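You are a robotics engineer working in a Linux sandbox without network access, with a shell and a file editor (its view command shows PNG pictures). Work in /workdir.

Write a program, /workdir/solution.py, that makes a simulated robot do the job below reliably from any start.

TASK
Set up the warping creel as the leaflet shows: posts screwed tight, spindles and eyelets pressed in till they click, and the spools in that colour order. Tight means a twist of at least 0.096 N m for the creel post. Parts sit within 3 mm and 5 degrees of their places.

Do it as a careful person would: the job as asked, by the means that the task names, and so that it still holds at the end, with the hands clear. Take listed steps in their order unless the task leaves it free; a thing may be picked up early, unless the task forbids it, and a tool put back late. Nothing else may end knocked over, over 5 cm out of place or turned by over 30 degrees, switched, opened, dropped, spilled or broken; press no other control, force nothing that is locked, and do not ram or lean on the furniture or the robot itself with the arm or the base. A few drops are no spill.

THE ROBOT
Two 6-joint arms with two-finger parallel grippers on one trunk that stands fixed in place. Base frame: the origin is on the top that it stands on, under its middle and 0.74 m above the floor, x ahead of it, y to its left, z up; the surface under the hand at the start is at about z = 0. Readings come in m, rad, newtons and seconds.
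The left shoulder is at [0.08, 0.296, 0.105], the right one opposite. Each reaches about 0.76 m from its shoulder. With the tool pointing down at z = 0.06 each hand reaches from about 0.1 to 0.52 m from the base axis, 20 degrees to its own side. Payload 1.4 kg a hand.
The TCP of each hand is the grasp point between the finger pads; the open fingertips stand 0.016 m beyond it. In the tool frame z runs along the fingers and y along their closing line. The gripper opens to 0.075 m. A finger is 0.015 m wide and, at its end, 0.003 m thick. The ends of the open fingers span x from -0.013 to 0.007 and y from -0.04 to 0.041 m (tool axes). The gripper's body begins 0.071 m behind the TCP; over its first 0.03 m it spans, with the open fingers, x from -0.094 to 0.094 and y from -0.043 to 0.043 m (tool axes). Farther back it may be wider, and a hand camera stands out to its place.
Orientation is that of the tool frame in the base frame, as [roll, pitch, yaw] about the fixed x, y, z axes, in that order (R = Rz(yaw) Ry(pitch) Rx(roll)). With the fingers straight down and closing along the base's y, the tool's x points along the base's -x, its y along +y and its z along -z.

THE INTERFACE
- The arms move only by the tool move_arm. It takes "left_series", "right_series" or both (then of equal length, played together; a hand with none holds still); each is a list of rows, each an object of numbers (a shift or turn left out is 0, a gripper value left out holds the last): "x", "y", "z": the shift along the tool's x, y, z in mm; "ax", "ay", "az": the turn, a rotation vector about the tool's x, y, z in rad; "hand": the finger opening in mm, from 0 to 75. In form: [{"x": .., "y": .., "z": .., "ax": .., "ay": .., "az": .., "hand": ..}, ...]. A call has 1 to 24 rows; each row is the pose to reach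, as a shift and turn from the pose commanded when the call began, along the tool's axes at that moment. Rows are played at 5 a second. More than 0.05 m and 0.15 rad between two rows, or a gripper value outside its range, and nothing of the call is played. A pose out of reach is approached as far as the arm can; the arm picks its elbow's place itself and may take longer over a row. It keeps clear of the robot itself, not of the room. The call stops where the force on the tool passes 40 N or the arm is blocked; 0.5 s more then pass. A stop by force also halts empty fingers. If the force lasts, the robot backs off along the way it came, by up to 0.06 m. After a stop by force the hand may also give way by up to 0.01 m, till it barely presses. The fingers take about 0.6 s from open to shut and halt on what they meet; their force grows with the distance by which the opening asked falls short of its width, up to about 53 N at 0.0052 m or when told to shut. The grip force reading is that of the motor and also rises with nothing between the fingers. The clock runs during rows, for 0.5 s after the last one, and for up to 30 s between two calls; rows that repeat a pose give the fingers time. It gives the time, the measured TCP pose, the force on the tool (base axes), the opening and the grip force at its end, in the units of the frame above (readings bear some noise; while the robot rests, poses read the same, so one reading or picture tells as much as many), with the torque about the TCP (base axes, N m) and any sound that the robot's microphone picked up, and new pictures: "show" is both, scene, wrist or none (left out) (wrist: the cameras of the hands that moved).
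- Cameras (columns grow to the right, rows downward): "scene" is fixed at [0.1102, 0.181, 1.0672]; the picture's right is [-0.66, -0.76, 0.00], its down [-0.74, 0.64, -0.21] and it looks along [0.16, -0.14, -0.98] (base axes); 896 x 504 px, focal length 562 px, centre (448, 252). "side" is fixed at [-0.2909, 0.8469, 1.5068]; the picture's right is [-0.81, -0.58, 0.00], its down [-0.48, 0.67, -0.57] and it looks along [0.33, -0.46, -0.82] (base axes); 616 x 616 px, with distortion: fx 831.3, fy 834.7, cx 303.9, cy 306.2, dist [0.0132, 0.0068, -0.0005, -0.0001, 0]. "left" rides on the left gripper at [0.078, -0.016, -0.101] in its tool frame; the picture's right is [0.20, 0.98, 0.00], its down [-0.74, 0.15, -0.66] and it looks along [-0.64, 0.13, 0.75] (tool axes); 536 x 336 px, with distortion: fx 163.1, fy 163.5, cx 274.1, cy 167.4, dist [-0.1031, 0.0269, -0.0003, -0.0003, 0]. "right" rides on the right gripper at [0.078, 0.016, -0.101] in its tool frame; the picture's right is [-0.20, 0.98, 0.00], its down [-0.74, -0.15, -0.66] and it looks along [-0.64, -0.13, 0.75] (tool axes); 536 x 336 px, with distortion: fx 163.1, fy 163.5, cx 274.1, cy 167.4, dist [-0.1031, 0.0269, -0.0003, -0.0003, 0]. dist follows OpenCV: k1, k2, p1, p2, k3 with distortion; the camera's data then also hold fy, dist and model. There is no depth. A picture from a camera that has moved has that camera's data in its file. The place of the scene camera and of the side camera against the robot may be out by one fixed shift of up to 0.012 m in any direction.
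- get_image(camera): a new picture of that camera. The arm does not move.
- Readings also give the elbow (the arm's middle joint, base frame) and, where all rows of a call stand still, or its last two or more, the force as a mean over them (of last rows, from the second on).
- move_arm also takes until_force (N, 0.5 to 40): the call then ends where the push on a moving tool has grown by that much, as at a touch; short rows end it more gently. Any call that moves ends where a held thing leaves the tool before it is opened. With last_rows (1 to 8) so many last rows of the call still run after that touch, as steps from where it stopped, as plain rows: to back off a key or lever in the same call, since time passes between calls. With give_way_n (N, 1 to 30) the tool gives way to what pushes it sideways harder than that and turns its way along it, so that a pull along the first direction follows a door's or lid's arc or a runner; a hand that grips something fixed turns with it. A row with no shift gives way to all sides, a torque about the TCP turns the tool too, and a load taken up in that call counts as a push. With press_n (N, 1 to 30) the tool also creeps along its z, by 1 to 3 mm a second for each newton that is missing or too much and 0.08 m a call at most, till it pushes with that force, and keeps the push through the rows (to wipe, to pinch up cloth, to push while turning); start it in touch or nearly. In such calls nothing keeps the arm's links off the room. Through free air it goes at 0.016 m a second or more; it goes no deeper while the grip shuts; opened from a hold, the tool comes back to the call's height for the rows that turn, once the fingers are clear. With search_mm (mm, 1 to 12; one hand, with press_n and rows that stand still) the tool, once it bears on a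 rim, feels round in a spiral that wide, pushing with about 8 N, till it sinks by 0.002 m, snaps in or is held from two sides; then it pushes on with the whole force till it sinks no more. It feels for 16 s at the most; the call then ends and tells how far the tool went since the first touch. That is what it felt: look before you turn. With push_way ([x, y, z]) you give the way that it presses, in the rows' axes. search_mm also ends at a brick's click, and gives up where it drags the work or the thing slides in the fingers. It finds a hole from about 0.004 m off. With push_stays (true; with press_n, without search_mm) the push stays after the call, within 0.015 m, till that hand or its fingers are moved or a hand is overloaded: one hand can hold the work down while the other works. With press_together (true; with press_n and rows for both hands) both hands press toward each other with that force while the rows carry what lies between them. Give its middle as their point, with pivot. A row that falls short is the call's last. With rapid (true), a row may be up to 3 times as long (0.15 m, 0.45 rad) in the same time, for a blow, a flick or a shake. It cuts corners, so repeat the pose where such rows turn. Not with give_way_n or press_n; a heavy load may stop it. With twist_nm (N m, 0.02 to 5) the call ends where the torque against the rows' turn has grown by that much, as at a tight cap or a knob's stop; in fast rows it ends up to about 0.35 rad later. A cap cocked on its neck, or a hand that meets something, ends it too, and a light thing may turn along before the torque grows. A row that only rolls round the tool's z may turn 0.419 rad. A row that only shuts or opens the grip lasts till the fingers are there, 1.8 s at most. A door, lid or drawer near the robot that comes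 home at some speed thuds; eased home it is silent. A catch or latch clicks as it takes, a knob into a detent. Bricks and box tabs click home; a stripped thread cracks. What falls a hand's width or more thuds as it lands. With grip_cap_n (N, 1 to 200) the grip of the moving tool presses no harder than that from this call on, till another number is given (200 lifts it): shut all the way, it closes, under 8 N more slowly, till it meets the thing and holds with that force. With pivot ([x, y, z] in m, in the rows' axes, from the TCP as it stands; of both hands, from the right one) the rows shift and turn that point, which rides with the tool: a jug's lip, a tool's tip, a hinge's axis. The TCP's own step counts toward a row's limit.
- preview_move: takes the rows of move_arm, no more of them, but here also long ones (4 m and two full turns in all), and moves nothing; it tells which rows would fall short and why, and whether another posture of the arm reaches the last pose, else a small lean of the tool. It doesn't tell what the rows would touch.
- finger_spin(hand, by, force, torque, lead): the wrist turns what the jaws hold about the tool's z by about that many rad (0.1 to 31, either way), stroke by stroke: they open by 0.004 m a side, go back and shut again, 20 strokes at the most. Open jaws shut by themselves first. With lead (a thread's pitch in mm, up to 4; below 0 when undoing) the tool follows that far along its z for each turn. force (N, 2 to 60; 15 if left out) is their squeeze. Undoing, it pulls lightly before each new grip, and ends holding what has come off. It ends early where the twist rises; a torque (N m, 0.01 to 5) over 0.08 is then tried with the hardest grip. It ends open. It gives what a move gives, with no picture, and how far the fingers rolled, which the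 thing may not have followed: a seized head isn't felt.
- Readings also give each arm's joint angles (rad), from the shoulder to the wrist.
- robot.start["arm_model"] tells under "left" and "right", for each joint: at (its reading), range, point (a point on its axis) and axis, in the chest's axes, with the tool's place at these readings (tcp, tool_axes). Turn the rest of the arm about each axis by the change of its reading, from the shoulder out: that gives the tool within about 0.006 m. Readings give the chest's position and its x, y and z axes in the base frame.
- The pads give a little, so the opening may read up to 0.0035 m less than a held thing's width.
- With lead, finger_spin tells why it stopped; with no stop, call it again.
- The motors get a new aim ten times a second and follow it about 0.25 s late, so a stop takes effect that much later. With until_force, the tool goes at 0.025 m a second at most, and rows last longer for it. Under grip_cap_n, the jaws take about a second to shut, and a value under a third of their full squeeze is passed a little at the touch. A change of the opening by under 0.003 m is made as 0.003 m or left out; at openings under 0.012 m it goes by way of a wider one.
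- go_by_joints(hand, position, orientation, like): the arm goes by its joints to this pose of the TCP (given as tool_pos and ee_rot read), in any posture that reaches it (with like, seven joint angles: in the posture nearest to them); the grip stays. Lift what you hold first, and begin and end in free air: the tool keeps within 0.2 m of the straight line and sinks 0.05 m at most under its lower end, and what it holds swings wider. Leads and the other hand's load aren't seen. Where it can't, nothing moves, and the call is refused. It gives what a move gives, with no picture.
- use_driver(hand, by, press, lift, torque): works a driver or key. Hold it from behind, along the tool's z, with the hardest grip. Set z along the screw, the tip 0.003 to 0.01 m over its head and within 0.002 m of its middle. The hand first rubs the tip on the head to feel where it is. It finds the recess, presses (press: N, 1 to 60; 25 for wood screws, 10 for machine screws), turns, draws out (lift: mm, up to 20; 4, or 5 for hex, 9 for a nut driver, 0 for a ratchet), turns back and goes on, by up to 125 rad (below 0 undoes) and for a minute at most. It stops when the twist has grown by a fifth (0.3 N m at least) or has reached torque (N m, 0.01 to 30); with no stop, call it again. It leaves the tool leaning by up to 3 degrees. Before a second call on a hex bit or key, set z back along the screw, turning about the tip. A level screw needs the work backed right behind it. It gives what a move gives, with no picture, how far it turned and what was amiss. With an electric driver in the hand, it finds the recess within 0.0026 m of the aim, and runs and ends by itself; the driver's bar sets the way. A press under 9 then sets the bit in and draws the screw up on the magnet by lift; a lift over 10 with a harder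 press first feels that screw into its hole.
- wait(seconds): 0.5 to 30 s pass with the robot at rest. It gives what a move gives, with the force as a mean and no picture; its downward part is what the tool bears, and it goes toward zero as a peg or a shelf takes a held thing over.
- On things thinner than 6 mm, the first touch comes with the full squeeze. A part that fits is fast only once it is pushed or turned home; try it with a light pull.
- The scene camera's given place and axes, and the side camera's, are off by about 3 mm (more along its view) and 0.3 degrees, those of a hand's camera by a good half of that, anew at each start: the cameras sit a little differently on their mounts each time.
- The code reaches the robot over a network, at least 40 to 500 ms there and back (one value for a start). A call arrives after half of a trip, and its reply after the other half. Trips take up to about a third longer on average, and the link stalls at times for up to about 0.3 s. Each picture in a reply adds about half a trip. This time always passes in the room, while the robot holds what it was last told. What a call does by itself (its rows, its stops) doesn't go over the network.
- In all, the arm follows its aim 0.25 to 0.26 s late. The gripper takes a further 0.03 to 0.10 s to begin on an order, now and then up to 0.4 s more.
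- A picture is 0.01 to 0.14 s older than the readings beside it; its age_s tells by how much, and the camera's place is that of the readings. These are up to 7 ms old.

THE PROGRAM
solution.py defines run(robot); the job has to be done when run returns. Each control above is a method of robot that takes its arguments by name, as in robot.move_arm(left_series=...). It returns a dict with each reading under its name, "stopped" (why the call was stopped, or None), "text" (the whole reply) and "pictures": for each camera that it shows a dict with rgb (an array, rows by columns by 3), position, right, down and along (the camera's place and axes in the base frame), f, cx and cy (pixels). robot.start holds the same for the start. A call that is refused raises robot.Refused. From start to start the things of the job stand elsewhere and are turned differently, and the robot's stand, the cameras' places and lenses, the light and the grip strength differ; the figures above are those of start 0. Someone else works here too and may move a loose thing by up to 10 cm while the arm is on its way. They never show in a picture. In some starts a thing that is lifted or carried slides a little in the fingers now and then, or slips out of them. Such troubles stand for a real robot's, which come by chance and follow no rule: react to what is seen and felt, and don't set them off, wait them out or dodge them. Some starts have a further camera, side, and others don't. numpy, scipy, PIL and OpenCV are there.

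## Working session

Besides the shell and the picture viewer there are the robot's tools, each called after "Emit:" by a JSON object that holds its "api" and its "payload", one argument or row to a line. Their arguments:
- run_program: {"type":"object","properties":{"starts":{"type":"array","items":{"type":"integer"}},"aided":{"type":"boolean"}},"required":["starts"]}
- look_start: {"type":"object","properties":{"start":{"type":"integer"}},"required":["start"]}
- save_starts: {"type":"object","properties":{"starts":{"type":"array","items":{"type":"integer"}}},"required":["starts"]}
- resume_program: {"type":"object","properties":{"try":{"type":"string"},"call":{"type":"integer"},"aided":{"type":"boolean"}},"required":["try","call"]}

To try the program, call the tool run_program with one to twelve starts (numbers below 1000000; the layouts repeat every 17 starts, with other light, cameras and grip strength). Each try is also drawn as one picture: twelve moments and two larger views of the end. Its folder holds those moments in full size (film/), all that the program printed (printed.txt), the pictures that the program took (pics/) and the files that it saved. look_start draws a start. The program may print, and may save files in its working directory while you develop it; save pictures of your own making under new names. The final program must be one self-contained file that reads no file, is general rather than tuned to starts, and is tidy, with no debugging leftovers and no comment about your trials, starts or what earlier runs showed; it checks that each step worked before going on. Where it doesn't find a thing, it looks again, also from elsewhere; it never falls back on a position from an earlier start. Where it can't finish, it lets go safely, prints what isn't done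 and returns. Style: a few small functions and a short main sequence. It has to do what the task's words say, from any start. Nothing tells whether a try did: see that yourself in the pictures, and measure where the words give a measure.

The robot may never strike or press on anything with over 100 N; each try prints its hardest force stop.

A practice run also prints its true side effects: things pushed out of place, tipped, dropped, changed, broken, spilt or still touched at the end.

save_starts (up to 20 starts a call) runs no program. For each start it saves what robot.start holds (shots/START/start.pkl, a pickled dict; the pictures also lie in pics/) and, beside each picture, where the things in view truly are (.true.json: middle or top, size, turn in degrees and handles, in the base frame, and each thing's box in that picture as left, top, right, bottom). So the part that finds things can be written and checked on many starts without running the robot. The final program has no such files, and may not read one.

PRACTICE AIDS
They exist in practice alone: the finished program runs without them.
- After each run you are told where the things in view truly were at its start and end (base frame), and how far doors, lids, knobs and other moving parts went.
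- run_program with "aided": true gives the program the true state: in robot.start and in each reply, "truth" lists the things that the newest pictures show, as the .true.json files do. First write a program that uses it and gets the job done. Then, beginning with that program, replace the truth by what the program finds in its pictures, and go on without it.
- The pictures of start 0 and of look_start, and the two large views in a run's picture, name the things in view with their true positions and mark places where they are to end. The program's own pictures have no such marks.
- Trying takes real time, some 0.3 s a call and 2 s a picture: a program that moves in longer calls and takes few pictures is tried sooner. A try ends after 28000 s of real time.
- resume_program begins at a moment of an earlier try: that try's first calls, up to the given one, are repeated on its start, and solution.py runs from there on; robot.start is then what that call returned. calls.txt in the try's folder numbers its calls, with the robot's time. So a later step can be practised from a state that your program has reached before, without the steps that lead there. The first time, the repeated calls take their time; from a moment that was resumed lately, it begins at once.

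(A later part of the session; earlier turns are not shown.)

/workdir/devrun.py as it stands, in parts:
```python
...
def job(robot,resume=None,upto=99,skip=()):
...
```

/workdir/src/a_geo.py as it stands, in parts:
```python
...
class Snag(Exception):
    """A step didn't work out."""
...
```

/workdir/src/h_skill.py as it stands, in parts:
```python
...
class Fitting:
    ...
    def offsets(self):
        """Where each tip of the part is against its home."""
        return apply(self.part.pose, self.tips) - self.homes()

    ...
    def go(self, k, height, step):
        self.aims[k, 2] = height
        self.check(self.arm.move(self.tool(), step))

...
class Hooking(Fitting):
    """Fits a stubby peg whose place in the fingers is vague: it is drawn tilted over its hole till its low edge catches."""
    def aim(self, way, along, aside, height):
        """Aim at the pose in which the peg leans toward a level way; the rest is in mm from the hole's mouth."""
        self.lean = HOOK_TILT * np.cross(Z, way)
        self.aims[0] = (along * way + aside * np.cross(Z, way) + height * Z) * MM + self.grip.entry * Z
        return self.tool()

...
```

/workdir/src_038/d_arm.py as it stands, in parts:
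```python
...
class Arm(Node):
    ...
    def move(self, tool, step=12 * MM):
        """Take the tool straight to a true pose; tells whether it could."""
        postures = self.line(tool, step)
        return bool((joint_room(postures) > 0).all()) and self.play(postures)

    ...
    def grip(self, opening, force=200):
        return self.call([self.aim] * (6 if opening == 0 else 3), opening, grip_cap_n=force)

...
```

```bash
cd /workdir; cat src/i_main.py; cat src/e_plan.py; cat src/f_grasp.py
```

```text
from h_skill import *

# ---------------------------------------------------------------- the job


def run(robot):
    shop, seats = Shop(robot), []
    try:
        seats = seats_of(shop.base, survey(shop))
        for seat in seats:
            mount(shop, seat)
        print('The creel is set up.')
    except (Snag, ValueError, robot.Refused) as snag:
        print('Not finished, as %s. Still to be mounted: %s.' % (snag, ', '.join(s.kind for s in seats if not s.done) or 'all parts'))
    finally:
        clear_hands(shop)
from d_arm import *

# ---------------------------------------------------------------- keeping clear

DOWN = np.diag([-1.0, 1, -1, 1])
TRANSIT, HEAP = 25 * MM, 0.07
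WEIGHTS = np.array([1, 1, 1, 0.5, 0.5, 0.25])


def ball_gap(a, a_radii, b, b_radii):
    square = (a * a).sum(-1)[..., None] + (b * b).sum(-1)[..., None, :] - 2 * a @ np.swapaxes(b, -1, -2)
    return (np.sqrt(np.maximum(square, 0)) - a_radii[:, None] - b_radii).min((-1, -2))


def solid_gap(things, centres, radii, limit=0.06):
    """For each set of balls the least gap to the things and the table, up to a limit."""
    gaps = np.minimum(centres[..., 2] - radii, limit)
    reach = np.array([centres.reshape(-1, 3).min(0), centres.reshape(-1, 3).max(0)]) + np.outer([-1, 1], [radii.max() + limit] * 3)
    for thing in things:
        m, (lo, hi) = thing.pose, thing.shape.bounds
        if (np.abs(apply(m, (lo + hi) / 2) - reach.mean(0)) > (np.abs(m[:3, :3]) @ (hi - lo) + reach[1] - reach[0]) / 2).any():
            continue
        local = apply(inv(m), centres)
        near = np.maximum(lo - local, local - hi).max(-1) - radii < gaps
        gaps[near] = np.minimum(gaps[near], thing.shape.distance(local[near]) - np.broadcast_to(radii, near.shape)[near])
    return gaps.min(-1)


def heap_gap(world, centres, radii):
    """For each set of balls the least gap to the clutter on the table, taken as heaps with steep sides."""
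    height = centres[..., 2]
    return (np.maximum(height - HEAP, (height + 2 * on_map(world.clutter, centres)) / np.sqrt(5)) - radii).min(-1)


def clearance(arm, q, opening=None, ignore=(), load=None, alone=False):
    """Least gap of the arm to anything, at postures q; load is a shape and its pose in the hand."""
    frames, world = arm.frames(q), arm.world
    things = [thing for thing in world.things if thing not in ignore and thing is not arm.held]
    hand = hand_balls(arm.side, arm.opening if opening is None else opening)
    hand[2 * len(FINGER):, 3] += 4 * MM
    outer = hand[:, 2] > -0.125
    if load:
        balls = load[0].balls
        hand, outer = np.vstack([hand, np.c_[apply(load[1], balls[:, :3]), balls[:, 3]]]), np.r_[outer, [True] * len(balls)]
    centres, radii = apply(frames[-1], hand[:, :3]), hand[:, 3]
    links = np.concatenate([apply(frames[i], balls[:, :3]) for i, balls in LINK_BALLS.items()], -2)
    link_radii = np.concatenate([balls[:, 3] for balls in LINK_BALLS.values()])
    outer &= (np.arange(len(hand)) % 3 == 0) | (radii > 0.015)
    gaps = [solid_gap(things, centres, radii), heap_gap(world, centres, radii),
            solid_gap([thing for thing in things if thing.kind != 'foot'], links, link_radii + 10 * MM),
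            ball_gap(centres[:, outer], radii[outer], links[:, :10], link_radii[:10])]
    if not alone:
        gaps.append(ball_gap(np.concatenate([centres[:, outer], links], 1), np.r_[radii[outer], link_radii] + 20 * MM,
                             *(part[::2] for part in arm.other.balls(arm.other.q))))
    return np.min(gaps, 0)


def load_of(arm):
    return arm.held and (arm.held.shape, inv(arm.hand.pose) @ arm.held.pose)


def room(q):
    """Angle left to a joint's limit, a stretched elbow or a wrist near the shoulder's axis; negative beyond them."""
    wrist = (LINKS[1, 0] + LINKS[2, 2] * np.sin(q[..., 1]) + norm(LINKS[3]) * np.sin(q[..., 1] + q[..., 2] + 1.3306)
             + LINKS[4, 0] * np.cos(q[..., 1:4].sum(-1)))
    return np.fmin(joint_room(q), np.minimum(3 * (wrist - 0.035), q[..., 2] + 1.17))


def usable(q):
    return room(q) > 0.015


def detours(arm, start, goal):
    """Postures that a way from start to goal might pass through."""
    rng, tools = np.random.default_rng(0), []
    for m in (arm.tool(start), arm.tool(goal)):
        inward = unit((SHOULDER[arm.side] - m[:3, 3]) * [1, 1, 0])
        tools += [pose(Z * up + back * inward) @ m for up in (0.04, 0.08, 0.14, 0.2) for back in (0, 0.05)]
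        tools += [m @ pose(step) for step in (-0.05 * X, 0.09 * X, -0.05 * Z, -0.09 * Z)]
    return np.vstack([np.clip(arm.posture(np.array(tools)), LOW + 0.05, HIGH - 0.05),
                      [q - up * np.array([0, 1, 0.3, 0, 0, 0]) for q in (start, goal, (start + goal) / 2) for up in (0.15, 0.3, 0.5)],
                      start + rng.uniform(-0.2, 1.2, (60, 6)) * (goal - start) + rng.normal([0, -0.3, -0.2, 0, 0, 0], 0.25, (60, 6))])


def route(arm, goal, margin, slope):
    """Corners of a way through free air to a posture, or None; the gap kept grows by slope from both ends."""
    load, ends = load_of(arm), np.array([arm.q, goal])
    gaps, places = clearance(arm, ends, load=load), forward(ends, arm.side)

    def free(a, b):
        q = np.linspace(a, b, 3 * len(arm.sweep(a, b)) + 4)
        m = forward(q, arm.side)[:, None]
        away = norm((m - places)[..., :3, 3], axis=-1) + 0.03 * norm((m - places)[..., :3, :3], axis=(-1, -2))
        wanted = np.minimum((gaps - 4 * MM + slope * away).min(1), margin)
        return (usable(q) | (away.min(1) < 0.05)).all() and all(
            (clearance(arm, q[k::3], load=load) >= wanted[k::3]).all() for k in (1, 2, 0))

    if free(*ends):
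        return [goal]
    vias = detours(arm, *ends)
    vias = vias[usable(vias)]
    points = np.vstack([ends, vias[clearance(arm, vias, load=load) > 0.6 * margin]])
    length = norm((points[:, None] - points) * WEIGHTS, axis=-1) ** 1.3 + 0.1
    checked = np.eye(len(points), dtype=bool)
    for _ in range(150):
        way, before = [1], dijkstra(length, indices=0, return_predecessors=True)[1]
        while way[0] > 0:
            way.insert(0, before[way[0]])
        if way[0] < 0:
            break
        for a, b in zip(way, way[1:]):
            if not (checked[a, b] or free(points[a], points[b])):
                length[a, b] = length[b, a] = 0
                break
            checked[a, b] = checked[b, a] = True
        else:
            return list(points[way[1:]])
    return None


def rise(arm):
    """Raise the hand a little if that is free, to get it away from what has stopped it."""
    q = np.vstack([arm.q, arm.line(pose(0.025 * Z) @ arm.hand.pose)])
    gaps = clearance(arm, np.nan_to_num(q), load=load_of(arm))
    if (joint_room(q[1:]) > 0).all() and gaps.min() > min(gaps[0], 6 * MM) - 2 * MM:
        arm.play(q[1:])


def travel(arm, goal):
    """Go through free air to a posture; tells whether the arm got there."""
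    if joint_room(goal) <= 0:
        return False
    for margin, slope, step in ((TRANSIT, 0.2, 35 * MM), (0.5 * TRANSIT, 0.06, 18 * MM)):
        corners = route(arm, goal, margin, slope)
        if corners:
            rows = [q for a, b in zip([arm.q] + corners, corners) for q in (*arm.sweep(a, b, step), b)]
            last_leg = goal - [arm.q, *corners][-2]
            if not arm.play(rows):
                rise(arm)
                return False
            arm.learn(last_leg)
            return True
    return False


def set_opening(arm, opening):
    """Give the empty hand an opening, at a place that has room for it; tells whether it could."""
    if abs(opening - arm.opening) < 2 * MM:
        return True
    places = np.vstack([arm.q, detours(arm, arm.q, arm.q)])
    gaps = np.min([clearance(arm, np.nan_to_num(places), each) for each in np.linspace(arm.opening, opening, 5)], 0)
    return (gaps[0] > 8 * MM or any(travel(arm, q) for q in places[usable(places) & (gaps > 15 * MM)][:3])) and arm.grip(opening, 30)


def effort(arm, q):
    return norm((q - arm.q) * WEIGHTS, axis=-1)


def aloft(arm, q):
    """Which postures keep the arm well clear of what is known, and above small things that aren't."""
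    centres, radii = arm.balls(q)
    return (clearance(arm, q, load=load_of(arm)) > TRANSIT) & ((centres[..., 2] - radii).min(1) > 0.045)


def hidden(arm, points, eyes):
    """For each eye the share of the points that things or the other arm hide from it."""
    (centres, radii), count = arm.other.balls(arm.other.q), 0
    for point in points:
        rays = unit(eyes - point)
        along = np.maximum(rays @ (centres - point).T, 0)
        behind_arm = np.square(centres - point).sum(1) - along ** 2 < (radii + 0.06 * along + 2 * MM) ** 2
        count = count + (behind_arm.any(1) | (arm.world.cast(point, rays)[0] < norm(eyes - point, axis=1)))
    return count / len(points)


def viewpoints(arm, points, distances, others, sideways=False):
    """Free postures, the best first, from which the hand's camera sees points, and from another side than other eyes."""
    rng, n, target = arm.world.rng, 9000 if sideways else 1500, points[0]
    lean, away = rng.uniform(0.5, 1.55, n) if sideways else 0.7 * np.sqrt(rng.uniform(0, 1, n)), rng.uniform(*distances, n)
    eye = pose(target, heading(rng.uniform(0, 2 * np.pi, n)) * lean[:, None]) @ about_z(rng.uniform(0, 2 * np.pi, n)) @ pose(Z * away[:, None])
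    aside = rng.normal([-0.4, 0, 0], [0.06, 0.3 if sideways else 0.1, 0], (n, 3))
    q = arm.posture(eye @ DOWN @ pose((0, 0, 0), aside) @ inv(arm.camera.local))
    good = np.flatnonzero(room(q) > 0.08)[:n // 12]
    good = good[[free for i in range(0, len(good), 100) for free in aloft(arm, q[good[i:i + 100]])]]
    rays = eye[good, :3, 2]
    cost = 0.2 * effort(arm, q[good]) + 4 * hidden(arm, points, eye[good, :3, 3]) + 8 * away[good] + (1 - rays[:, 2]) * (not sideways)
    for other in others:
        cost += 3 * np.maximum((0.95 if sideways else 0.45) - norm(np.cross(rays, unit(other - target)), axis=1), 0)
    return q[good[np.argsort(cost)]]
from e_plan import *

# ---------------------------------------------------------------- choosing a grasp

PAD, HOVER, LIFT = -3 * MM, 12 * MM, 25 * MM
Grip = namedtuple('Grip', 'spots reaches width spare force entry release tilt endwise', defaults=[False])
# For each kind of thing: the spots (x, z) at which to hold it, how far beyond the TCP these may lie, its width, the spare
# opening, the squeeze, its heights over home as it enters its seat and as it is let go, and its tilt when put down.
GRIPS = {'post': Grip([(0, z) for z in (0.12, 0.135, 0.1, 0.08)], (0.006, 0.0105), 0.02, 0.022, 50, 0.011, 0.004, 90 * DEG),
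         'spindle': Grip([(0, z) for z in (0.035, 0.02, 0.05, 0.07)], (0.008, 0.0115), 0.012, 0.016, 50, 0.017, 0.003, 95.3 * DEG),
         'eyelet': Grip([(0, 0.0065), (0, 0.0085)], (0.007, 0.009, 0.011), 0.019, 0.012, 45, 0.014, 0.005, 90 * DEG),
         'rail': Grip([(x, 0.011) for x in (0, 0.03, -0.03, 0.06, -0.06, 0.09, -0.09, 0.115, -0.115, 0.135, -0.135)],
                      (0.008,), 0.03, 0.014, 55, 0.012, 0.003, 0),
         **dict.fromkeys(COLOURS, Grip([(0, z) for z in (0.05, 0.06, 0.035)], (0.006,), 0.046, 0.014, 25, 0.088, 0.002, 0))}
# Grips that serve only to get a thing out of a tight place.
MAKESHIFTS = {'spindle': [GRIPS['spindle']._replace(spots=[(0, 0.012)]),
                          GRIPS['spindle']._replace(spots=[(0, 0.0025)], width=0.028, spare=0.012)],
              'eyelet': [GRIPS['eyelet']._replace(spots=[(0, -0.008), (0, -0.011)], width=0.012, spare=0.014),
                         GRIPS['eyelet']._replace(spots=[(x, -0.001) for x in (0, 0.004, -0.004)], width=0.026, endwise=True)]}
# The hold is the tool in the frame of the thing, once that frame is turned by the turn.
Grasp = namedtuple('Grasp', 'merit arm grip hold opening turn')


def grasp_pose(spot, lean, reach, endwise=False):
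    """The tool in the frame of a thing that it holds."""
    return pose((spot[0], 0, spot[1]), X * np.pi / 2 * endwise) @ pose((0, 0, 0), Y * lean) @ DOWN @ pose((-PAD, 0, -reach))


def fits_hand(thing, holds):
    return thing.shape.distance(apply(holds, PALM[:, :3])).min(-1) > 0.016


def ease(arm, tools, shut, opening, rise, ignore, least):
    """How well each tool pose, with the fingers shut and open, and the way up from it suit the arm; -inf where it won't do."""
    merit = np.full(tools.shape[:-2], -np.inf)
    good = (np.abs(tools[..., 2, 1]) < 0.4) & (tools[..., 2, 2] < (0.1 if least > 0 else 0.35))
    good[good] = joint_room(inverse(inv(arm.foot()) @ tools[good], arm.side)) > -0.1
    if not good.any():
        return merit
    q = arm.posture(pose(Z * np.array([0, 0, 3 * MM, rise / 2, rise])[:, None, None]) @ tools[good])
    spare, gaps = room(q).min(0), np.zeros(q.shape[:2])
    fine = spare > 0.015
    for k in range(5):
        for part in np.array_split(np.flatnonzero(fine), fine.sum() // 200 + 1) if fine.any() else []:
            gaps[k, part] = clearance(arm, q[k, part], shut if k == 1 else opening, ignore, alone=True)
        fine &= gaps[k] > least
    value = (np.interp(np.minimum(gaps[1] + 3 * MM, gaps[2:].min(0)) / MM, [-5, 5, 15], [-5, 5.5, 6.5]) + np.interp(spare, [0, 0.08, 0.16], [-4.5, 0.8, 1.5])
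             - 3 * np.abs(tools[good][:, 2, 1]) - tools[good][:, 2, 2])
    value -= sum(4 * (norm(q[0] - shunned, axis=1) < 0.35) for shunned in arm.shunned)
    merit[good] = np.where(fine, value, -np.inf)
    return merit


def rate(arm, thing, grip, places, holds, spare=0.7, rise=LIFT, step=10, least=0.5 * MM):
    """For each place of a thing and each hold, the merit of the best turn of the thing, and that turn."""
    turns = about_z(np.arange(0, 360, step if thing.shape.rods else 180) * DEG)
    if thing.shape.boxes:
        turns = np.vstack([turns @ pose((0, 0, 0), X * roll * DEG) for roll in (0, 3, -3, 6, -6)])
    tools = places[..., None, None, :, :] @ turns @ holds[:, None]
    merit = ease(arm, tools, grip.width, grip.width + spare * grip.spare, rise, [thing], least)
    merit -= 30 * np.abs(turns[:, 2, 1])
    return merit.max(-1), turns[merit.argmax(-1)]


def rate_at_seat(arm, thing, seat, holds, **options):
    grip = GRIPS[thing.kind]
    return rate(arm, thing, grip, seat.at(grip.release), holds, rise=grip.entry + HOVER - grip.release, **options)


class Reach:
    """The ways in which one arm can take a thing from where it is, with one grip."""

    def __init__(self, arm, thing, grip):
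        self.arm, self.thing, self.grip = arm, thing, grip
        holds, cost, reach = map(np.array, zip(*[
            (grasp_pose(spot, lean * DEG, reach, grip.endwise), 0.3 * i + 150 * reach, reach) for i, spot in enumerate(grip.spots)
            for reach in grip.reaches for lean in ([0] if grip.endwise else range(-140, 141, 5))]))
        clear = fits_hand(thing, holds)
        self.holds, self.cost, self.plain = holds[clear], cost[clear], np.flatnonzero(reach[clear] == reach.max())

    @cached_property
    def picks(self):
        """The merit and turn of each hold where the thing is, and the opening; in a tight place that is narrower."""
        best, where = None, self.thing.pose
        for spare, least in ((1, 0.5 * MM), (0.4, 0), (0.3, -MM * np.clip(self.thing.tries, 2, 5))):
            merit, turns = rate(self.arm, self.thing, self.grip, where, self.holds, spare, LIFT, 20 if where[2, 2] > 0.9 else 10, least)
            merit = merit - self.cost - 3 * (1 - spare)
            if best is None or merit.max() > best[0].max():
                best = merit, turns, self.grip.width + spare * self.grip.spare
            if best[0].max() > 1:
                break
        return best

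    def grasp(self, merit, i):
        return Grasp(merit, self.arm, self.grip, self.holds[i], self.picks[2], self.picks[1][i])

    def direct(self, seat):
        """The best grasp that takes the thing to its seat, or None."""
        picks, best = self.picks[0], None
        order = np.argsort(-picks)[:np.isfinite(picks).sum()]
        for batch in np.array_split(order, len(order) // 16 + 1) if len(order) else []:
            if best and best.merit > picks[batch[0]] + 8:
                break
            merit = picks[batch] + rate_at_seat(self.arm, self.thing, seat, self.holds[batch])[0]
            if merit.max() > (best.merit if best else -np.inf):
                best = self.grasp(merit.max(), batch[merit.argmax()])
        return best

    def varied(self, merits):
        """A few of the best holds, no two with the same lean."""
        chosen = []
        for i in np.argsort(-merits)[:np.isfinite(merits).sum()]:
            if (self.holds[chosen, :3, 2] @ self.holds[i, :3, 2] < np.cos(12 * DEG)).all():
                chosen.append(i)
        return np.array(chosen[:8 if self.grip.tilt else 3], int)


def resting_places(thing, n=400):
    """Poses in which a thing can be put down in the open, on the bare table or in a tray."""
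    world, ground, size = thing.world, Ground(thing.world), norm(np.diff(thing.shape.bounds, axis=0))
    height = ground.at(GRID)
    flat = (world.bare & (height == 0)) | (np.abs(height - TRAY_FLOOR) < MM)
    free = cv2.distanceTransform(np.pad(flat, 1).astype(np.uint8), cv2.DIST_L2, 3)[1:-1, 1:-1] * CELL
    spots = GRID[free > min(size / 2 + 0.02, 0.05)]
    spots = spots[np.min([norm(spots - at, axis=1) for at in SHOULDER.values()], 0) < 0.5]
    spots = spots[world.rng.integers(len(spots), size=n)]
    places = np.c_[spots[:, :2], world.rng.uniform(0, 2 * np.pi, n), [GRIPS[thing.kind].tilt] * n, np.ones(n)]
    places[:, :2] -= heading(places[:, 2])[:, :2] * np.sin(places[:, 3:4]) * thing.shape.bounds.mean(0)[2]
    poses, balls = ground.rest(thing.shape, places), thing.shape.balls
    others = [other for other in world.things if other is not thing]
    level = poses[:, 2, 3] - ground.at(spots) < 0.016
    return poses[level & (solid_gap(others, apply(poses, balls[:, :3]) + 0.008 * Z, balls[:, 3]) > 0.006)]


def rate_at_rest(arm, thing, grip, places, holds, **options):
    return rate(arm, thing, grip, places, holds, step=20 if grip.endwise else 180 if grip.tilt else 40, **options)


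def by_way_of_rest(reaches, makeshifts, seat):
    """Grasps that take a thing to a resting place from which it can be taken to its seat, each with that place."""
    thing, grip = reaches[0].thing, reaches[0].grip
    places = resting_places(thing)
    onward = np.full(len(places), -np.inf)
    for reach in reaches:
        puts = np.full(len(reach.cost), -np.inf)
        puts[reach.plain] = rate_at_seat(reach.arm, thing, seat, reach.holds[reach.plain], step=20)[0] - reach.cost[reach.plain]
        holds = reach.varied(puts)
        if len(holds):
            onward = np.maximum(onward, (rate_at_rest(reach.arm, thing, grip, places, reach.holds[holds], spare=1)[0] + puts[holds]).max(1))
    onward -= 2 * norm(places[:, :3, 3] - thing.pose[:3, 3], axis=1)
    options = []
    for batch in np.array_split(np.argsort(-onward), len(places) // 40 + 1):
        for reach in reaches + makeshifts:
            holds = reach.varied(reach.picks[0])
            if len(holds):
                puts = rate_at_rest(reach.arm, thing, reach.grip, places[batch], reach.holds[holds])[0]
                merit = onward[batch, None] + reach.picks[0][holds] + puts - (18 if reach in reaches else 20)
                i, k = np.unravel_index(merit.argmax(), merit.shape)
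                options.append((reach.grasp(merit[i, k], holds[k]), places[batch[i]]))
        if any(np.isfinite(grasp.merit) for grasp, _ in options):
            break
    return options


def plan(thing, seat):
    """A grasp for a thing, and the place at which it is to be put down first, if it can't go straight to its seat."""
    reaches, makeshifts = ([Reach(arm, thing, grip) for arm in thing.world.arms for grip in grips]
                           for grips in ([GRIPS[thing.kind]], MAKESHIFTS.get(thing.kind, [])))
    options = [(grasp, None) for grasp in (reach.direct(seat) for reach in reaches) if grasp]
    if not any(grasp.merit > 10 for grasp, _ in options):
        options += by_way_of_rest(reaches, makeshifts, seat)
    return max((option for option in options if np.isfinite(option[0].merit)), key=lambda option: option[0].merit, default=(None, None))


def stand_off(arm, tool, opening, distance=0.035):
    """The pose near this one from which the open hand has the clearest straight way to it."""
    ways = unit(np.array([Z, -tool[:3, 2], Z - tool[:3, 2], tool[:3, 0], tool[:3, 0] + Z, -tool[:3, 0] + Z, -tool[:3, 0]]))
    poses = pose(ways[:, None] * np.linspace(0.25, 1, 4)[:, None] * distance) @ tool
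    q = arm.posture(poses)
    gaps = np.where(usable(q), clearance(arm, np.nan_to_num(q).reshape(-1, 6), opening).reshape(-1, 4), -1)
    merit = np.minimum(gaps.min(1), 4 * MM) + 0.1 * np.minimum(gaps[:, -1], 10 * MM) - 0.1 * MM * np.arange(len(ways))
    return poses[merit.argmax(), -1] if merit.max() > -0.5 else tool


def stroke(arm, post, hold):
    """The longest run of postures in which the hand turns clockwise with a post."""
    q = arm.posture(post.pose @ about_z(-np.arange(0, 720, 6.5) * DEG) @ hold)
    good = room(q) > 0.03
    if good.any():
        good[good] = clearance(arm, q[good], 0.04, [post], alone=True) > 6 * MM
    return q[max((run[good[run]] for run in np.split(np.arange(len(q)), np.flatnonzero(~good))), key=len)]


def turning_hold(post):
    """The arm and the hold that give the longest strokes with a post."""
    holds = [grasp_pose((0, height), lean * DEG, 0) for lean in (0, -8, -16, -24, 8, 16, 24) for height in (0.125, 0.11, 0.09)]
    return max(((arm, hold) for arm in post.world.arms for hold in holds if fits_hand(post, hold)),
               key=lambda option: min(len(stroke(option[0], post, option[1])), 30) - 15 * abs(option[1][0, 2]))


def yielding(arm, q, point):
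    """How far beyond postures q the joints have to be aimed for each newton that bears down on a point."""
    moments = joint_moments(link_frames(q, arm.side), apply(inv(arm.foot()), point), -Z)
    return moments * (1 / STIFFNESS + np.abs(arm.error[12:18]))


def push_poses(arm, point, n=2500):
    """Tool poses about a point in which the shut fingertips can bear down on it, and what each costs."""
    rng = arm.world.rng
    turns = pose((0, 0, 0), heading(rng.uniform(0, 2 * np.pi, n)) * rng.uniform(0, 1.1, (n, 1))) @ about_z(rng.uniform(0, 2 * np.pi, n)) @ DOWN
    tools = turns @ pose(np.clip(5 * turns[:, 2, :3], -1, 1) * [0.007, 0.003, 0] - [-0.002, 0, 0.016])
    q = arm.posture(pose(point + np.array([0, 0.016])[:, None, None] * Z) @ tools)
    good = (room(q) > 0.03).all(0)
    tools, q = tools[good], q[0, good]
    give = yielding(arm, q, point) if len(q) else q
    cost = np.where(joint_room(q + 25 * give) > 0.02, 35 * norm(give, axis=1) + 0.1 * tools[:, 2, 2], np.inf)
    cost += 0.1 * (joint_room(q + 35 * give) < 0.02) + sum(0.1 * (norm(q - shunned, axis=1) < 0.35) for shunned in arm.shunned)
    best = np.argsort(cost)[:min(np.isfinite(cost).sum(), 40)]
    return [(cost[i], arm, tools[i]) for i in best if clearance(arm, arm.posture(pose(point + 0.012 * Z) @ tools[i])[None], 0, alone=True) > 7 * MM]
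```

```bash
cd /workdir; cat src/g_look.py; ls runs | tail -40; grep -n CHECKPOINT runs/036_start91/log.txt
```

```text
from f_grasp import *

# ---------------------------------------------------------------- looking

FIXTURES = ('base', 'spindle board', 'spool board')
PARTS = ('rail', 'post', 'post', *COLOURS, *['spindle'] * 4, *['eyelet'] * 4)
LOST, BERTH, SLIDE = -4, 0.035, spread(2.5, 0.1, 2.5, 0.1, 2.5, 0.1)
# The share of its outline that a find has to show, where that isn't the usual one.
PLAIN = {**dict.fromkeys(FIXTURES, 0.42), 'eyelet': 0.36, **dict.fromkeys(('blue', 'red', 'yellow'), 0.15)}
PARKED = np.array([1, -0.6, 0, 1.4, 0, 0])
# Where the leaflet draws the spools, from left to right, in two of its panels.
DRAWN = np.array([[(0, -0.1256 - 0.0168 * i, 0.203 - 0.0025 * i), (0, -0.0234 - 0.0172 * i, 0.0685 - 0.0023 * i)] for i in range(4)])


class Shop(World):
    """The robot and the things of the job."""

    def __init__(self, robot):
        super().__init__()
        self.robot, self.rng, self.bare = robot, np.random.default_rng(0), np.zeros(GRID.shape[:2], bool)
        self.arms, self.phantoms = [Arm(self, robot, side) for side in SHOULDER], []
        self.clutter, self.berth = np.ones(self.bare.shape), BERTH
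        self.scene = Node(self, picture_pose(robot.start['pictures']['scene']), spread(7, 7, 7, 0.3, 0.3, 0.5))
        for kind in ('mast', 'unseen'):
            Node(self, np.eye(4), kind=kind)
        for kind in (*FIXTURES, 'label', 'leaflet', 'wall', *PARTS):
            Node(self, kind=kind)
        self.base = self['base']

    def __getitem__(self, kind):
        return next(node for node in self.nodes if node.kind == kind)

    def clock(self):
        return self.arms[0].reply['t']

    def missing(self, kind):
        return [node for node in self.nodes if node.kind == kind and not node.known]

    def loose(self, kinds=PARTS):
        return [thing for thing in self.things if thing.kind in kinds and thing.parent is None]

    def suspect(self, thing):
        """Allow that a fixture has been pushed or a held thing has slid a long way; tells whether the thing is such."""
        if thing.kind in FIXTURES:
            self.forget(thing, 1, spread(10, 10, 0, 0, 0, 2.5))
        holders = [arm for arm in self.arms if arm.held is thing]
        for arm in holders:
            self.forget(arm.hand, 1, 4 * HAND_DOUBT)
            self.doubt(thing, 3 * SLIDE, arm.hand.pose)
        return thing.kind in FIXTURES or bool(holders)

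    def look(self, arm=None, picture=None):
        """Take a picture with a hand's camera, else the scene camera, and bring the model into line with it."""
        name = arm.side if arm else 'scene'
        view = View(picture or self.robot.get_image(camera=name)['pictures'][name], arm.camera if arm else self.scene)
        for each in self.arms:
            view.hide(np.c_[each.balls(each.q)])
        things = [thing for thing in self.seen if thing.kind != 'leaflet' or self['unseen'].known]
        view.tally = self.fit(view, things, self.suspect) if things else {}
        if view.fitted:
            self.bare |= bare_table(view)
            self.clutter = clutter_gap(self, Ground(self))
            for thing, (expected, shown) in view.tally.items():
                thing.trust = min(thing.trust + shown - 0.17 * expected, 2)
        if arm:
            view.camera = None
        return view


def park(arm):
    """Fold the arm up out of the way; tells whether it got there."""
    goal = PARKED * np.r_[np.sign(SHOULDER[arm.side][1]), np.ones(5)]
    return norm(goal - arm.q) < 0.1 or travel(arm, goal) or travel(arm, goal * np.r_[0, np.ones(5)])


def turn_of(arm):
    """Make room for this arm."""
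    park(arm.other)
    return arm


def view_of(shop, point, distance, arm=None, views=()):
    """Views (one or none) of a point by a hand's camera, if possible from another side than these views."""
    arms = [arm] if arm else sorted(shop.arms, key=lambda arm: norm(point - SHOULDER[arm.side]))
    for more, arm in itertools.product((0, 0.05, 0.1, 0.2), arms):
        if norm(point - SHOULDER[arm.side]) < 0.8:
            for q in viewpoints(turn_of(arm), [point + 0.02 * Z], [distance + more - 0.02] * 2, [view.pose[:3, 3] for view in views])[:2]:
                if travel(arm, q):
                    view = shop.look(arm)
                    return [view] if view.fitted or sum(expected for expected, _ in view.tally.values()) < 30 else []
    return []


def close_views(shop, point):
    """Views of a point from close by and from two sides."""
    views = view_of(shop, point, 0.19)
    return views + view_of(shop, point, 0.19, views=views)


def overview(shop):
    """A view by the scene camera, with both arms out of its way."""
    for arm in shop.arms:
        park(arm)
    return shop.look()


def middle(thing):
    return apply(thing.pose, thing.shape.bounds.mean(0))


def settle(thing, where, size):
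    """Put a thing at rest at a pose that is good to about size mm and degrees."""
    flat = spread(1, 1, 0, 0, 0, 0.4) if thing.shape.boxes else spread(1, 1, 0.2, 0.3, 0.3, 0)
    centre = pose(apply(where, thing.shape.bounds.mean(0)))
    thing.place(where, size * (flat if where[2, 2] > 0.9995 else spread(1, 1, 0.7, 1, 1, 1)), axes=centre)


def outline_shown(thing, views, local):
    """How much outline the views should show of a thing if it had this pose, and how much of it they do show."""
    before, thing.local = thing.local, local
    tally = sum((Edges(thing.world, view, [thing]).tally()[0] for view in views), np.zeros(2))
    thing.local = before
    return tally


def slide_into_place(thing, views, flips=(0,)):
    """Slide a long rod along its axis, and with flips turn it end for end, to where the views show it best."""
    def merit(local):
        return outline_shown(thing, views, local) @ [-0.2, 1]

    start, length = thing.local, thing.shape.bounds[:, 2].sum()
    best = max((start @ pose(Z * (shift * MM + flip * length), X * np.pi * flip) for flip in flips for shift in range(-14, 15)), key=merit)
    log('   slide', twist(inv(start) @ best) / spread(*[1] * 6), merit(best) - merit(start))
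    thing.local = best if merit(best) > merit(start) + 3 / len(flips) else start


def refit(thing, views, where):
    settle(thing, where, 1.5)
    for view in views:
        thing.world.fit(view, [thing])


def trial(thing, views, where, weight):
    """How well views agree with a thing that is fitted to them from this pose on."""
    before = thing.world.state()
    refit(thing, views, where)
    expected, shown = outline_shown(thing, views, thing.local)
    thing.world.restore(before)
    return np.sqrt(weight) * shown - 0.2 * expected


def section(rail):
    """The level frame in the middle of the rail, and the width and height of the rail as it lies."""
    size = np.diff(rail.shape.bounds, axis=0)[0, 1:]
    return frame(middle(rail), rail.pose[:3, 0], Z), *(size if abs(rail.pose[2, 2]) > 0.7 else size[::-1])


def find_roll(rail, views):
    """Roll the model of the rail onto the face that it lies on; only its underside has holes for the posts."""
    level, width, height = section(rail)
    rolled = level @ pose(Z * (width - height) / 2, X * np.pi / 2) @ inv(level) @ rail.pose
    log('   roll', round(rail.pose[2, 2]), trial(rail, views, rolled, 1), trial(rail, views, rail.pose, 1))
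    if trial(rail, views, rolled, 1) > trial(rail, views, rail.pose, 1):
        refit(rail, views, rolled)
    for corner in apply(level, list(itertools.product(POST_ROW, (0.08, -0.08), [0]))):
        flipped = rail.pose @ pose(Z * RAIL_HEIGHT, X * np.pi)
        gain = (outline_shown(rail, views, flipped) - outline_shown(rail, views, rail.pose)) @ [-0.3, 1]
        log('   flip', outline_shown(rail, views, flipped) - outline_shown(rail, views, rail.pose), gain)
        if abs(gain) > 2:
            return settle(rail, flipped if gain > 0 else rail.pose, 1.2)
        views = view_of(rail.world, corner, 0.19) + views


def locate(shop, kind, views):
    """Put the missing things of a kind where these views show them; gives the place of a find too faint to count."""
    search = views and shop.missing(kind) and Search(shop, [view.follow() for view in views], kind)
    for thing in shop.missing(kind) if search else []:
        where, expected, shown = search.best()
        log('   locate', kind, where[:3, 3] / MM, where[:3, 2], '%.0f %.2f' % (shown, shown / (expected + 1e-9)))
        if shown < max(PLAIN.get(kind, 0.32) * expected, 12 if kind == 'eyelet' else 20):
            return where[:3, 3] if shown > 0.25 * expected else None
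        if kind == 'eyelet':
            where = max(search.rivals(where), key=lambda rival: trial(thing, views, *rival))[0]
        refit(thing, views, where)
        if kind == 'post' and thing.pose[2, 2] < 0.9:
            slide_into_place(thing, views, (0, 1))
        settle(thing, thing.pose, 1.2)


def hunt(shop, kind, near, views, enough=1):
    """Look from above, after each faint find, and ever wider round a place, till enough loose things of a kind are known.

    Finds within a berth of the clutter count for less; the longer the hunt takes, the narrower that berth is made."""
    spiral = (np.clip(near + 0.08 * np.sqrt(i) * heading(2.4 * i), [0.1, -0.55, 0], [0.5, 0.85, 0]) for i in itertools.count())
    hints, later = [], []
    for turn in range(24):
        hint = locate(shop, kind, views + later[-6:])
        if len(shop.loose([kind])) >= enough:
            return
        if turn == 16:
            shop.phantoms.clear()
        if turn % 8 == 0:
            shop.berth = min(shop.berth, BERTH / 3 ** (turn // 8))
            views = [view for view in views if not view.camera] + [overview(shop)]
        elif hint is not None and all(norm(hint - old) > 0.03 for old in hints):
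            hints.append(hint)
            later += close_views(shop, hint)
        else:
            later += view_of(shop, next(spiral), 0.24) + view_of(shop, next(spiral), 0.24)
    raise Snag('no %s is to be seen' % kind)


def shades(shop, views, points):
    """The mean colour of each row of points, by the views that show them; NaN if none does."""
    total, count = 0, 0
    for view in views:
        pixels, sight = view.follow().project(points), points - view.pose[:3, 3]
        depth, away = shop.cast(view.pose[:3, 3], unit(sight).reshape(-1, 3))[0].reshape(sight.shape[:2]), norm(sight, axis=2)
        weight = (view.shows(pixels) * (depth > away - 5 * MM) * (view.focal[0] / away) ** 2)[..., None]
        total, count = total + (weight * view.sample(view.balanced(), pixels)).sum(1), count + weight.sum(1)
    return total / np.where(count > 0, count, np.nan)


def find_front(shop, views):
    """Turn the model of the base so that its label lies where the views show it."""
    label = SHAPES['label'].edges[:, :3] * [0.5, 0.9, 1] + SHAPES['label'].bounds.mean(0) * [0.5, 0, 0]
    for _ in range(4):
        front, back = shades(shop, views, apply(shop.base.pose, [label, label * [-1, 1, 1]]))[:, 2]
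        log('   front', front, back)
        if abs(front - back) > 0.2:
            shop.base.place(shop.base.pose @ about_z(np.pi * (back > front)), np.zeros(6))
            return shop['label'].place(shop.base.pose, np.zeros(6), shop.base)
        views = view_of(shop, middle(shop.base), 0.34, views=views) or views
    raise Snag("the base's label is not to be seen")


def read_leaflet(shop, views):
    """The colours of the spools, from left to right, as the leaflet draws them."""
    points = apply(shop['leaflet'].pose, (DRAWN[:, :, None] + Z * np.array([[-3], [0], [3]]) * MM).reshape(4, -1, 3))
    for _ in range(5):
        tints = chroma(shades(shop, views, points))
        tints -= tints.mean(0)
        fits = sorted((np.sum(unit(tints.ravel()) * TINTS[[COLOUR[name] for name in order]].ravel()), order)
                      for order in itertools.permutations(COLOURS))
        log('   leaflet', fits[-1], fits[-2][0])
        if fits[-1][0] > 1.02 * fits[-2][0] > 1:
            return fits[-1][1]
        views = views + view_of(shop, points.mean((0, 1)), 0.3, views=views)
    raise Snag('the leaflet cannot be read')


def survey(shop):
    """Find the fixtures and the tall parts from high above; gives the order of the colours."""
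    views = [shop.look(picture=shop.robot.start['pictures']['scene'])]
    for arm in shop.arms:
        arm.play(arm.sweep(arm.q, arm.q - [0, 0.55, 0, 0, 0, 0]), rest=0)
    views.append(overview(shop))
    for kind in FIXTURES[::-1]:
        hunt(shop, kind, np.array([0.3, 0.15, 0]), views)
    shop.forget(shop.base, 0, np.zeros(6))
    for arm in shop.arms[::-1]:
        board = min((middle(shop[kind]) for kind in FIXTURES[1:]), key=lambda at: -at[1] * SHOULDER[arm.side][1])
        for share in (0.55, 0.1, 1.1):
            views += view_of(shop, share * board + (1 - share) * middle(shop.base), 0.36, arm, views[-1:])
    find_front(shop, views)
    for kind in ('leaflet', 'rail', 'post', *COLOURS):
        hunt(shop, kind, home(shop, kind), views, PARTS.count(kind) or 1)
    locate(shop, 'spindle', views)
    sheet = shop['leaflet'].pose
    shop['wall'].place(frame(sheet[:3, 3], sheet[:3, 0], Z), np.zeros(6))
    order = read_leaflet(shop, views)
    shop['unseen'].known = False
    return order


def home(shop, kind):
    """Where things of a kind are first looked for."""
    if kind == 'leaflet':
        return apply(shop.base.pose, 0.2 * X)
    return middle(shop['spool board' if kind in (*COLOURS, 'eyelet') else 'spindle board'])


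def catch_up(shop, views):
    """Find those things again that the pictures no longer show at their places."""
    for thing in shop.loose((*FIXTURES, *PARTS)):
        if thing.trust < LOST:
            log('   lost', thing.kind, thing.trust)
            before, count, thing.known = thing.pose, len(shop.loose([thing.kind])), False
            hunt(shop, thing.kind, before[:3, 3], views, 0 if thing.kind in ('spindle', 'eyelet') else count)
            if thing is shop.base and thing.pose[:3, 0] @ before[:3, 0] < 0:
                settle(thing, thing.pose @ about_z(np.pi), 1.2)


def covered(thing):
    """Whether another loose thing lies on this one."""
    balls = thing.shape.balls
    raised = apply(thing.pose, balls[:, :3]) + Z * np.array([8, 16, 24])[:, None, None] * MM
    return solid_gap([other for other in thing.world.loose() if other is not thing], raised, balls[:, 3]).min() < -2 * MM


def fetch(shop, kind):
    """A loose thing of a kind that lies free, just seen from close by."""
    for _ in range(8):
        if not shop.loose([kind]):
            lost = shop.missing(kind)[0]
            hunt(shop, kind, middle(lost) if lost.pose[:3, 3].any() else home(shop, kind), [])
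        thing = min(shop.loose([kind]), key=lambda thing: (covered(thing), thing.tries))
        spot, tries, thing.tries = middle(thing), thing.tries, 0
        settle(thing, thing.pose, 2)
        views = close_views(shop, spot)
        if views and kind == 'rail':
            find_roll(thing, views)
        elif views and (kind in ('spindle', 'eyelet') or thing.pose[2, 2] < 0.9):
            thing.known = False
            locate(shop, kind, views)
        catch_up(shop, views)
        near = [other for other in shop.loose([kind]) if norm(middle(other) - spot) < 0.02]
        for thing in near[:1]:
            thing.tries = tries + 1
            if views and not covered(thing):
                return thing
    raise Snag('no %s can be made out' % kind)
033_start69
034_start73
034_start74
034_start75
034_start76
034_start77
034_start78
034_start79
034_start80
034_start82
034_start83
035_start73
035_start74
035_start76
035_start77
036_start84
036_start85
036_start86
036_start87
036_start89
036_start90
036_start91
036_start92
036_start93
036_start94
036_start95
036_start96
037_start95
038_start100
038_start101
038_start102
038_start103
038_start104
038_start106
038_start107
038_start108
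038_start109
038_start97
038_start98
038_start99
18:  22   66 CHECKPOINT s cpu 54
40: 127  380 CHECKPOINT 0 cpu 71
73: 235  646 CHECKPOINT 1 cpu 85
111: 320  815 CHECKPOINT 2 cpu 106
144: 396  962 CHECKPOINT 3 cpu 127
167: 458 1095 CHECKPOINT 4 cpu 146
193: 527 1232 CHECKPOINT 5 cpu 165
206: 560 1313 CHECKPOINT 6 cpu 172
220: 592 1384 CHECKPOINT 7 cpu 180
236: 626 1456 CHECKPOINT 8 cpu 187
251: 661 1544 CHECKPOINT 9 cpu 199
273: 707 1642 CHECKPOINT 10 cpu 217
299: 761 1779 CHECKPOINT 11 cpu 247
320: 806 1879 CHECKPOINT 12 cpu 257
339: 848 1975 CHECKPOINT 13 cpu 271
375: 936 2167 CHECKPOINT 14 cpu 308
```

```bash
cd /workdir; cat > solution.py <<'EOF'
import sys; sys.path[:0]=['/workdir']
import devrun, h_skill
_c=h_skill.Hooking.catches
state={'n':0}
def catches(self,way,aside):
    if state['n']==0:
        state['n']=1
        self.arm.move(self.aim(way,-9,0,5),3e-3)
        self.aims=self.offsets(); self.go(0,self.grip.entry+8e-3,5e-3)
        raise h_skill.Snag('forced')
    return _c(self,way,aside)
h_skill.Hooking.catches=catches
def run(robot): devrun.job(robot,resume='036_start91/ck10.pkl',upto=12)
EOF
sed -n 273,300p runs/036_start91/log.txt | cut -c1-200
```

```text
 707 1642 CHECKPOINT 10 cpu 217
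 711 1653    locate eyelet [344.7 -50.8  17.7] [-0.7  0.6  0.3] 6 0.44
 715 1661    locate eyelet [234.6 -37.1  26. ] [0. 0. 1.] 32 0.71
 715 1661    locate eyelet [339.2 -44.8  17.6] [-0.7  0.6  0.3] 35 0.56
 715 1661    locate eyelet [-11.5 220.7   9.5] [-0.6  0.8  0. ] 2 0.61
 719 1682    locate eyelet [234.2 -36.7  26. ] [0. 0. 1.] 22 0.75
 719 1682    locate eyelet [267.8  26.8  17.7] [ 0.9 -0.4  0.3] 21 0.49
 719 1682    locate eyelet [ 610.2 -307.1    9.5] [-1.  -0.1  0. ] 7 0.59
 719 1682   eyelet [234.3 -36.5  25. ] left merit 13.8 [ -6.6   0.   17.8   0.  160.    0. ] 
 725 1706    reached [-0.6 -1.7  0.2] [ 0.9 -0.3  2.9]
 726 1708    gripped 17.7 [-1.4  2.3  0.5  0.1  0.1 -0.1]
 733 1726    hover 0 0 [ 0.5  0.4 37.9] in hand [  -2.5    0.1   19.    -0.  -162.9    0.1]
 734 1730      hook [-8.2 -0. ] -5.4
 735 1732      hook [-9.7  0.6] -1.1
 736 1734      hook [-9.1 -0.1] -1.2
 737 1736      hook [-9.3 -0. ] -1.0
 738 1738      hook [-7.2  0. ] -1.0
 739 1740      hook [-0.3 -0.3] 2.5
 741 1743      eased [ 1.   0.6 10.6] [-1.4 -1.4 -2.8] 18.3
 742 1745      sink [0.7 0.5 3.5] [0.2 1.3 1.2]
 743 1747    down [ 0.8 -0.2  3.6] [0.9 0.4 1.7]
 747 1752    seated [ 0.1  0.1  1.4 -0.   0.   0. ] 2
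 755 1772    press left lean 20 [ 0.   6.5  5.7  5.5  9.4 -2.8]
 756 1773     push 8 [-3.2 -0.9  3.5] [-0.3 -0.   0.4 -0.1  0.2 -0.4]
 757 1774     push 14 [-2.5 -0.5 10.4] [-0.2  0.1  0.4  0.1  0.4 -0.3]
 758 1775    !! ['heard: snap']
 761 1779 CHECKPOINT 11 cpu 247
 766 1791    locate eyelet [340.4 -46.   17.7] [-0.7  0.6  0.3] 22 0.50
```

Emit:
{"api": "resume_program", "payload": {
  "try": "036_start91",
  "call": 707
}}

```text
start 91: the program ran to its end; ended at 1941 s after 134 calls; force stops 0; side effects: none; picture: runs/041_start91/film.png
truly, at the start (base frame, m): warp spool middle [0.401, 0.001, 0.044], turned -87.0 degrees; warp spool middle [0.464, 0.229, 0.036], turned 173.0 degrees; warp spool middle [0.313, 0.113, 0.044], turned -124.0 degrees; warp spool middle [0.324, 0.015, 0.044], turned -70.0 degrees; guide rail middle [0.357, 0.726, 0.018], turned 0.0 degrees; creel spindle middle [0.209, 0.531, 0.011], turned -105.0 degrees; creel spindle middle [0.466, 0.611, 0.019], turned 132.0 degrees; creel spindle middle [0.436, 0.54, 0.017], turned -59.0 degrees; creel spindle middle [0.179, 0.662, 0.016], turned 150.0 degrees; creel post middle [0.402, 0.59, 0.104], turned -90.0 degrees; creel post middle [0.402, 0.66, 0.104], turned -90.0 degrees; guide eyelet middle [0.208, 0.147, 0.022], turned 148.0 degrees; guide eyelet middle [0.326, -0.043, 0.018], turned -42.0 degrees; guide eyelet middle [0.221, -0.031, 0.025], turned -57.0 degrees; guide eyelet middle [0.254, 0.035, 0.018], turned 154.0 degrees; creel base middle [0.337, 0.35, 0.017], turned -90.0 degrees
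truly, at the end (base frame, m): warp spool middle [0.337, 0.448, 0.075], turned 126.0 degrees; warp spool middle [0.338, 0.383, 0.075], turned -162.0 degrees; warp spool middle [0.34, 0.317, 0.075], turned -69.0 degrees; warp spool middle [0.34, 0.25, 0.075], turned -146.0 degrees; guide rail middle [0.339, 0.349, 0.193], turned 91.0 degrees; creel spindle middle [0.338, 0.448, 0.072], turned -66.0 degrees; creel spindle middle [0.34, 0.25, 0.072], turned 117.0 degrees; creel spindle middle [0.339, 0.316, 0.072], turned -48.0 degrees; creel spindle middle [0.339, 0.382, 0.072], turned 116.0 degrees; creel post middle [0.337, 0.491, 0.109], turned -147.0 degrees; creel post middle [0.34, 0.207, 0.109], turned -148.0 degrees; guide eyelet middle [0.205, 0.141, 0.022], turned -117.0 degrees; guide eyelet middle [0.215, 0.466, 0.01], turned 167.0 degrees; guide eyelet middle [0.338, 0.448, 0.202], turned -67.0 degrees; guide eyelet middle [0.253, 0.032, 0.018], turned -116.0 degrees; creel base middle [0.339, 0.349, 0.017], turned -89.0 degrees
```

```bash
cd /workdir; cat runs/041_start91/log.txt | cut -c1-200; cat runs/041_start91/printed.txt; ls runs | tail -4
```

```text
 711 1652    locate eyelet [339.4 -45.6  17.6] [-0.8  0.6 -0. ] 7 0.50
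 715 1662    locate eyelet [339.8 -45.2  17.5] [-0.8  0.7  0. ] 33 0.64
 715 1662    locate eyelet [234.9 -37.6  26. ] [0. 0. 1.] 18 0.63
 715 1662    locate eyelet [264.   26.   22.3] [-0.9  0.3 -0. ] 10 0.49
 719 1675    locate eyelet [340.  -45.7  17.7] [-0.7  0.7 -0. ] 25 0.62
 719 1675    locate eyelet [266.6  26.1  17.6] [ 0.9 -0.5 -0. ] 14 0.55
 719 1675    locate eyelet [ 495.4 -191.5    9.7] [ 0.8 -0.6  0.3] 0 0.00
 719 1675   eyelet [340.4 -46.3  17.6] left merit 13.1 [   7.3    0.    17.3   -0.  -125.    -0. ] 
 725 1697    reached [-0.3 -1.5  0.3] [0.1 0.1 2.6]
 726 1699    gripped 17.4 [ 1.9  1.6 -0.8  0.2  0.4  0.1]
 734 1721    hover 0 0 [-0.4 -1.5 31.8] in hand [ -9.7   0.1  17.4   0.  127.   -0. ]
 736 1725 SNAG forced 
 739 1736    put down 0 0 397 133
 750 1761    locate eyelet [234.7 -36.8  26. ] [0. 0. 1.] 21 0.68
 750 1761    locate eyelet [217.7 148.8  13.7] [ 0.2 -0.9  0.3] 3 0.51
 750 1761   eyelet [234.8 -36.4  25. ] left merit 13.7 [ -6.6   0.   17.8   0.  160.    0. ] 
 756 1781    reached [-0.3 -0.6 -0.1] [ 1.1 -1.7  3.8]
 757 1784    gripped 17.7 [-0.9  0.2  0.1  0.1  0.1  0.1]
 764 1801    hover 0 0 [ 1.8 -0.1 36.6] in hand [  -2.1   -0.1   18.8    0.  -162.8   -0. ]
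 765 1805      hook [-8.5 -0.7] -5.3
 766 1807      hook [-8.  -0.1] -0.3
 767 1808      hook [-8.3  0.3] -0.4
 768 1810      hook [-8.3  0.3] 0.0
 769 1812      hook [-7.7  0.3] -0.6
 770 1814      hook [-3.4  0.8] 0.4
 771 1816      hook [-0.7  0.4] 1.2
 774 1821      hook [-8.8  3.4] -4.3
 775 1823      hook [-9.5  3.5] -0.9
 776 1824      hook [-9.5  3.2] -0.3
 777 1826      hook [-9.2  3. ] -1.1
 778 1828      hook [-6.7  2.8] -0.7
 779 1830      hook [-3.9  2.7] -0.1
 780 1832      hook [-1.6  1.8] 0.6
 783 1837      hook [-7.6 -1.5] -3.9
 784 1839      hook [-8.7 -1.9] -0.6
 785 1840      hook [-8.6 -2.1] -0.5
 786 1842      hook [-8.9 -1.9] -0.4
 787 1844      hook [-7.4 -2.3] -0.8
 788 1846      hook [-4.3 -2.4] -0.7
 789 1848      hook [-3.  -2.9] -0.2
 792 1853      hook [-8.5  4.7] -4.5
 793 1855      hook [-10.4   5.4] -0.7
 794 1857      hook [-10.6   5. ] -0.5
 795 1858      hook [-9.   4.4] -1.0
 796 1860      hook [-6.9  4.3] -0.8
 797 1862      hook [-6.8  4.5] -0.4
 798 1864      hook [-3.1  4.4] -0.8
 801 1869      hook [-8.7 -4.2] -5.5
 802 1871      hook [-9.2 -4.5] -0.7
 803 1873      hook [-9.  -4.6] -0.4
 804 1875      hook [-8.9 -4.8] -1.1
 805 1877      hook [-9.  -4.7] -1.2
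 806 1879      hook [-6.6 -5.1] -1.3
 807 1881      hook [-6.  -4.8] -1.1
 812 1887    hover 0 1 [ 5.   8.8 21.2] in hand [  -3.1    0.    20.4   -0.  -163.7    0. ]
 813 1890      hook [-9.3 -0.4] -5.5
 814 1892      hook [-9.4  0.1] 0.9
 815 1894      hook [-8.8 -0.2] 1.2
 816 1895      hook [-8.1 -1.1] 1.1
 817 1897      hook [-4.8 -1.5] 1.9
 818 1899      hook [-2.5 -2. ] 4.6
 820 1902      eased [3.9 0.8 8.4] [-1.2 -0.4 -1.6] 18.3
 821 1905      sink [2.3 1.1 3.1] [-2.2 -0.9 -2.6]
 822 1907    down [2.5 1.1 3.4] [2.2 0.8 2.1]
 826 1911    seated [ 0.   0.1  1.5 -0.   0.   0. ] 2
 834 1931    press left lean 24 [ 0.   6.5  6.4 11.3  2.7 -0.9]
 835 1932     push 8 [0.1 0.1 6.4] [-0.1 -0.   0.3  0.1  0.1 -0.1]
 836 1933     push 14 [ 0.6  0.1 12.1] [-0.2  0.1  0.3  0.4  0.1 -0. ]
 837 1934    !! ['heard: snap']
 840 1938 CHECKPOINT 11 cpu 31
 840 1938 ALL DONE
 841 1941 end cpu 31
038_start97
038_start98
038_start99
041_start91
```

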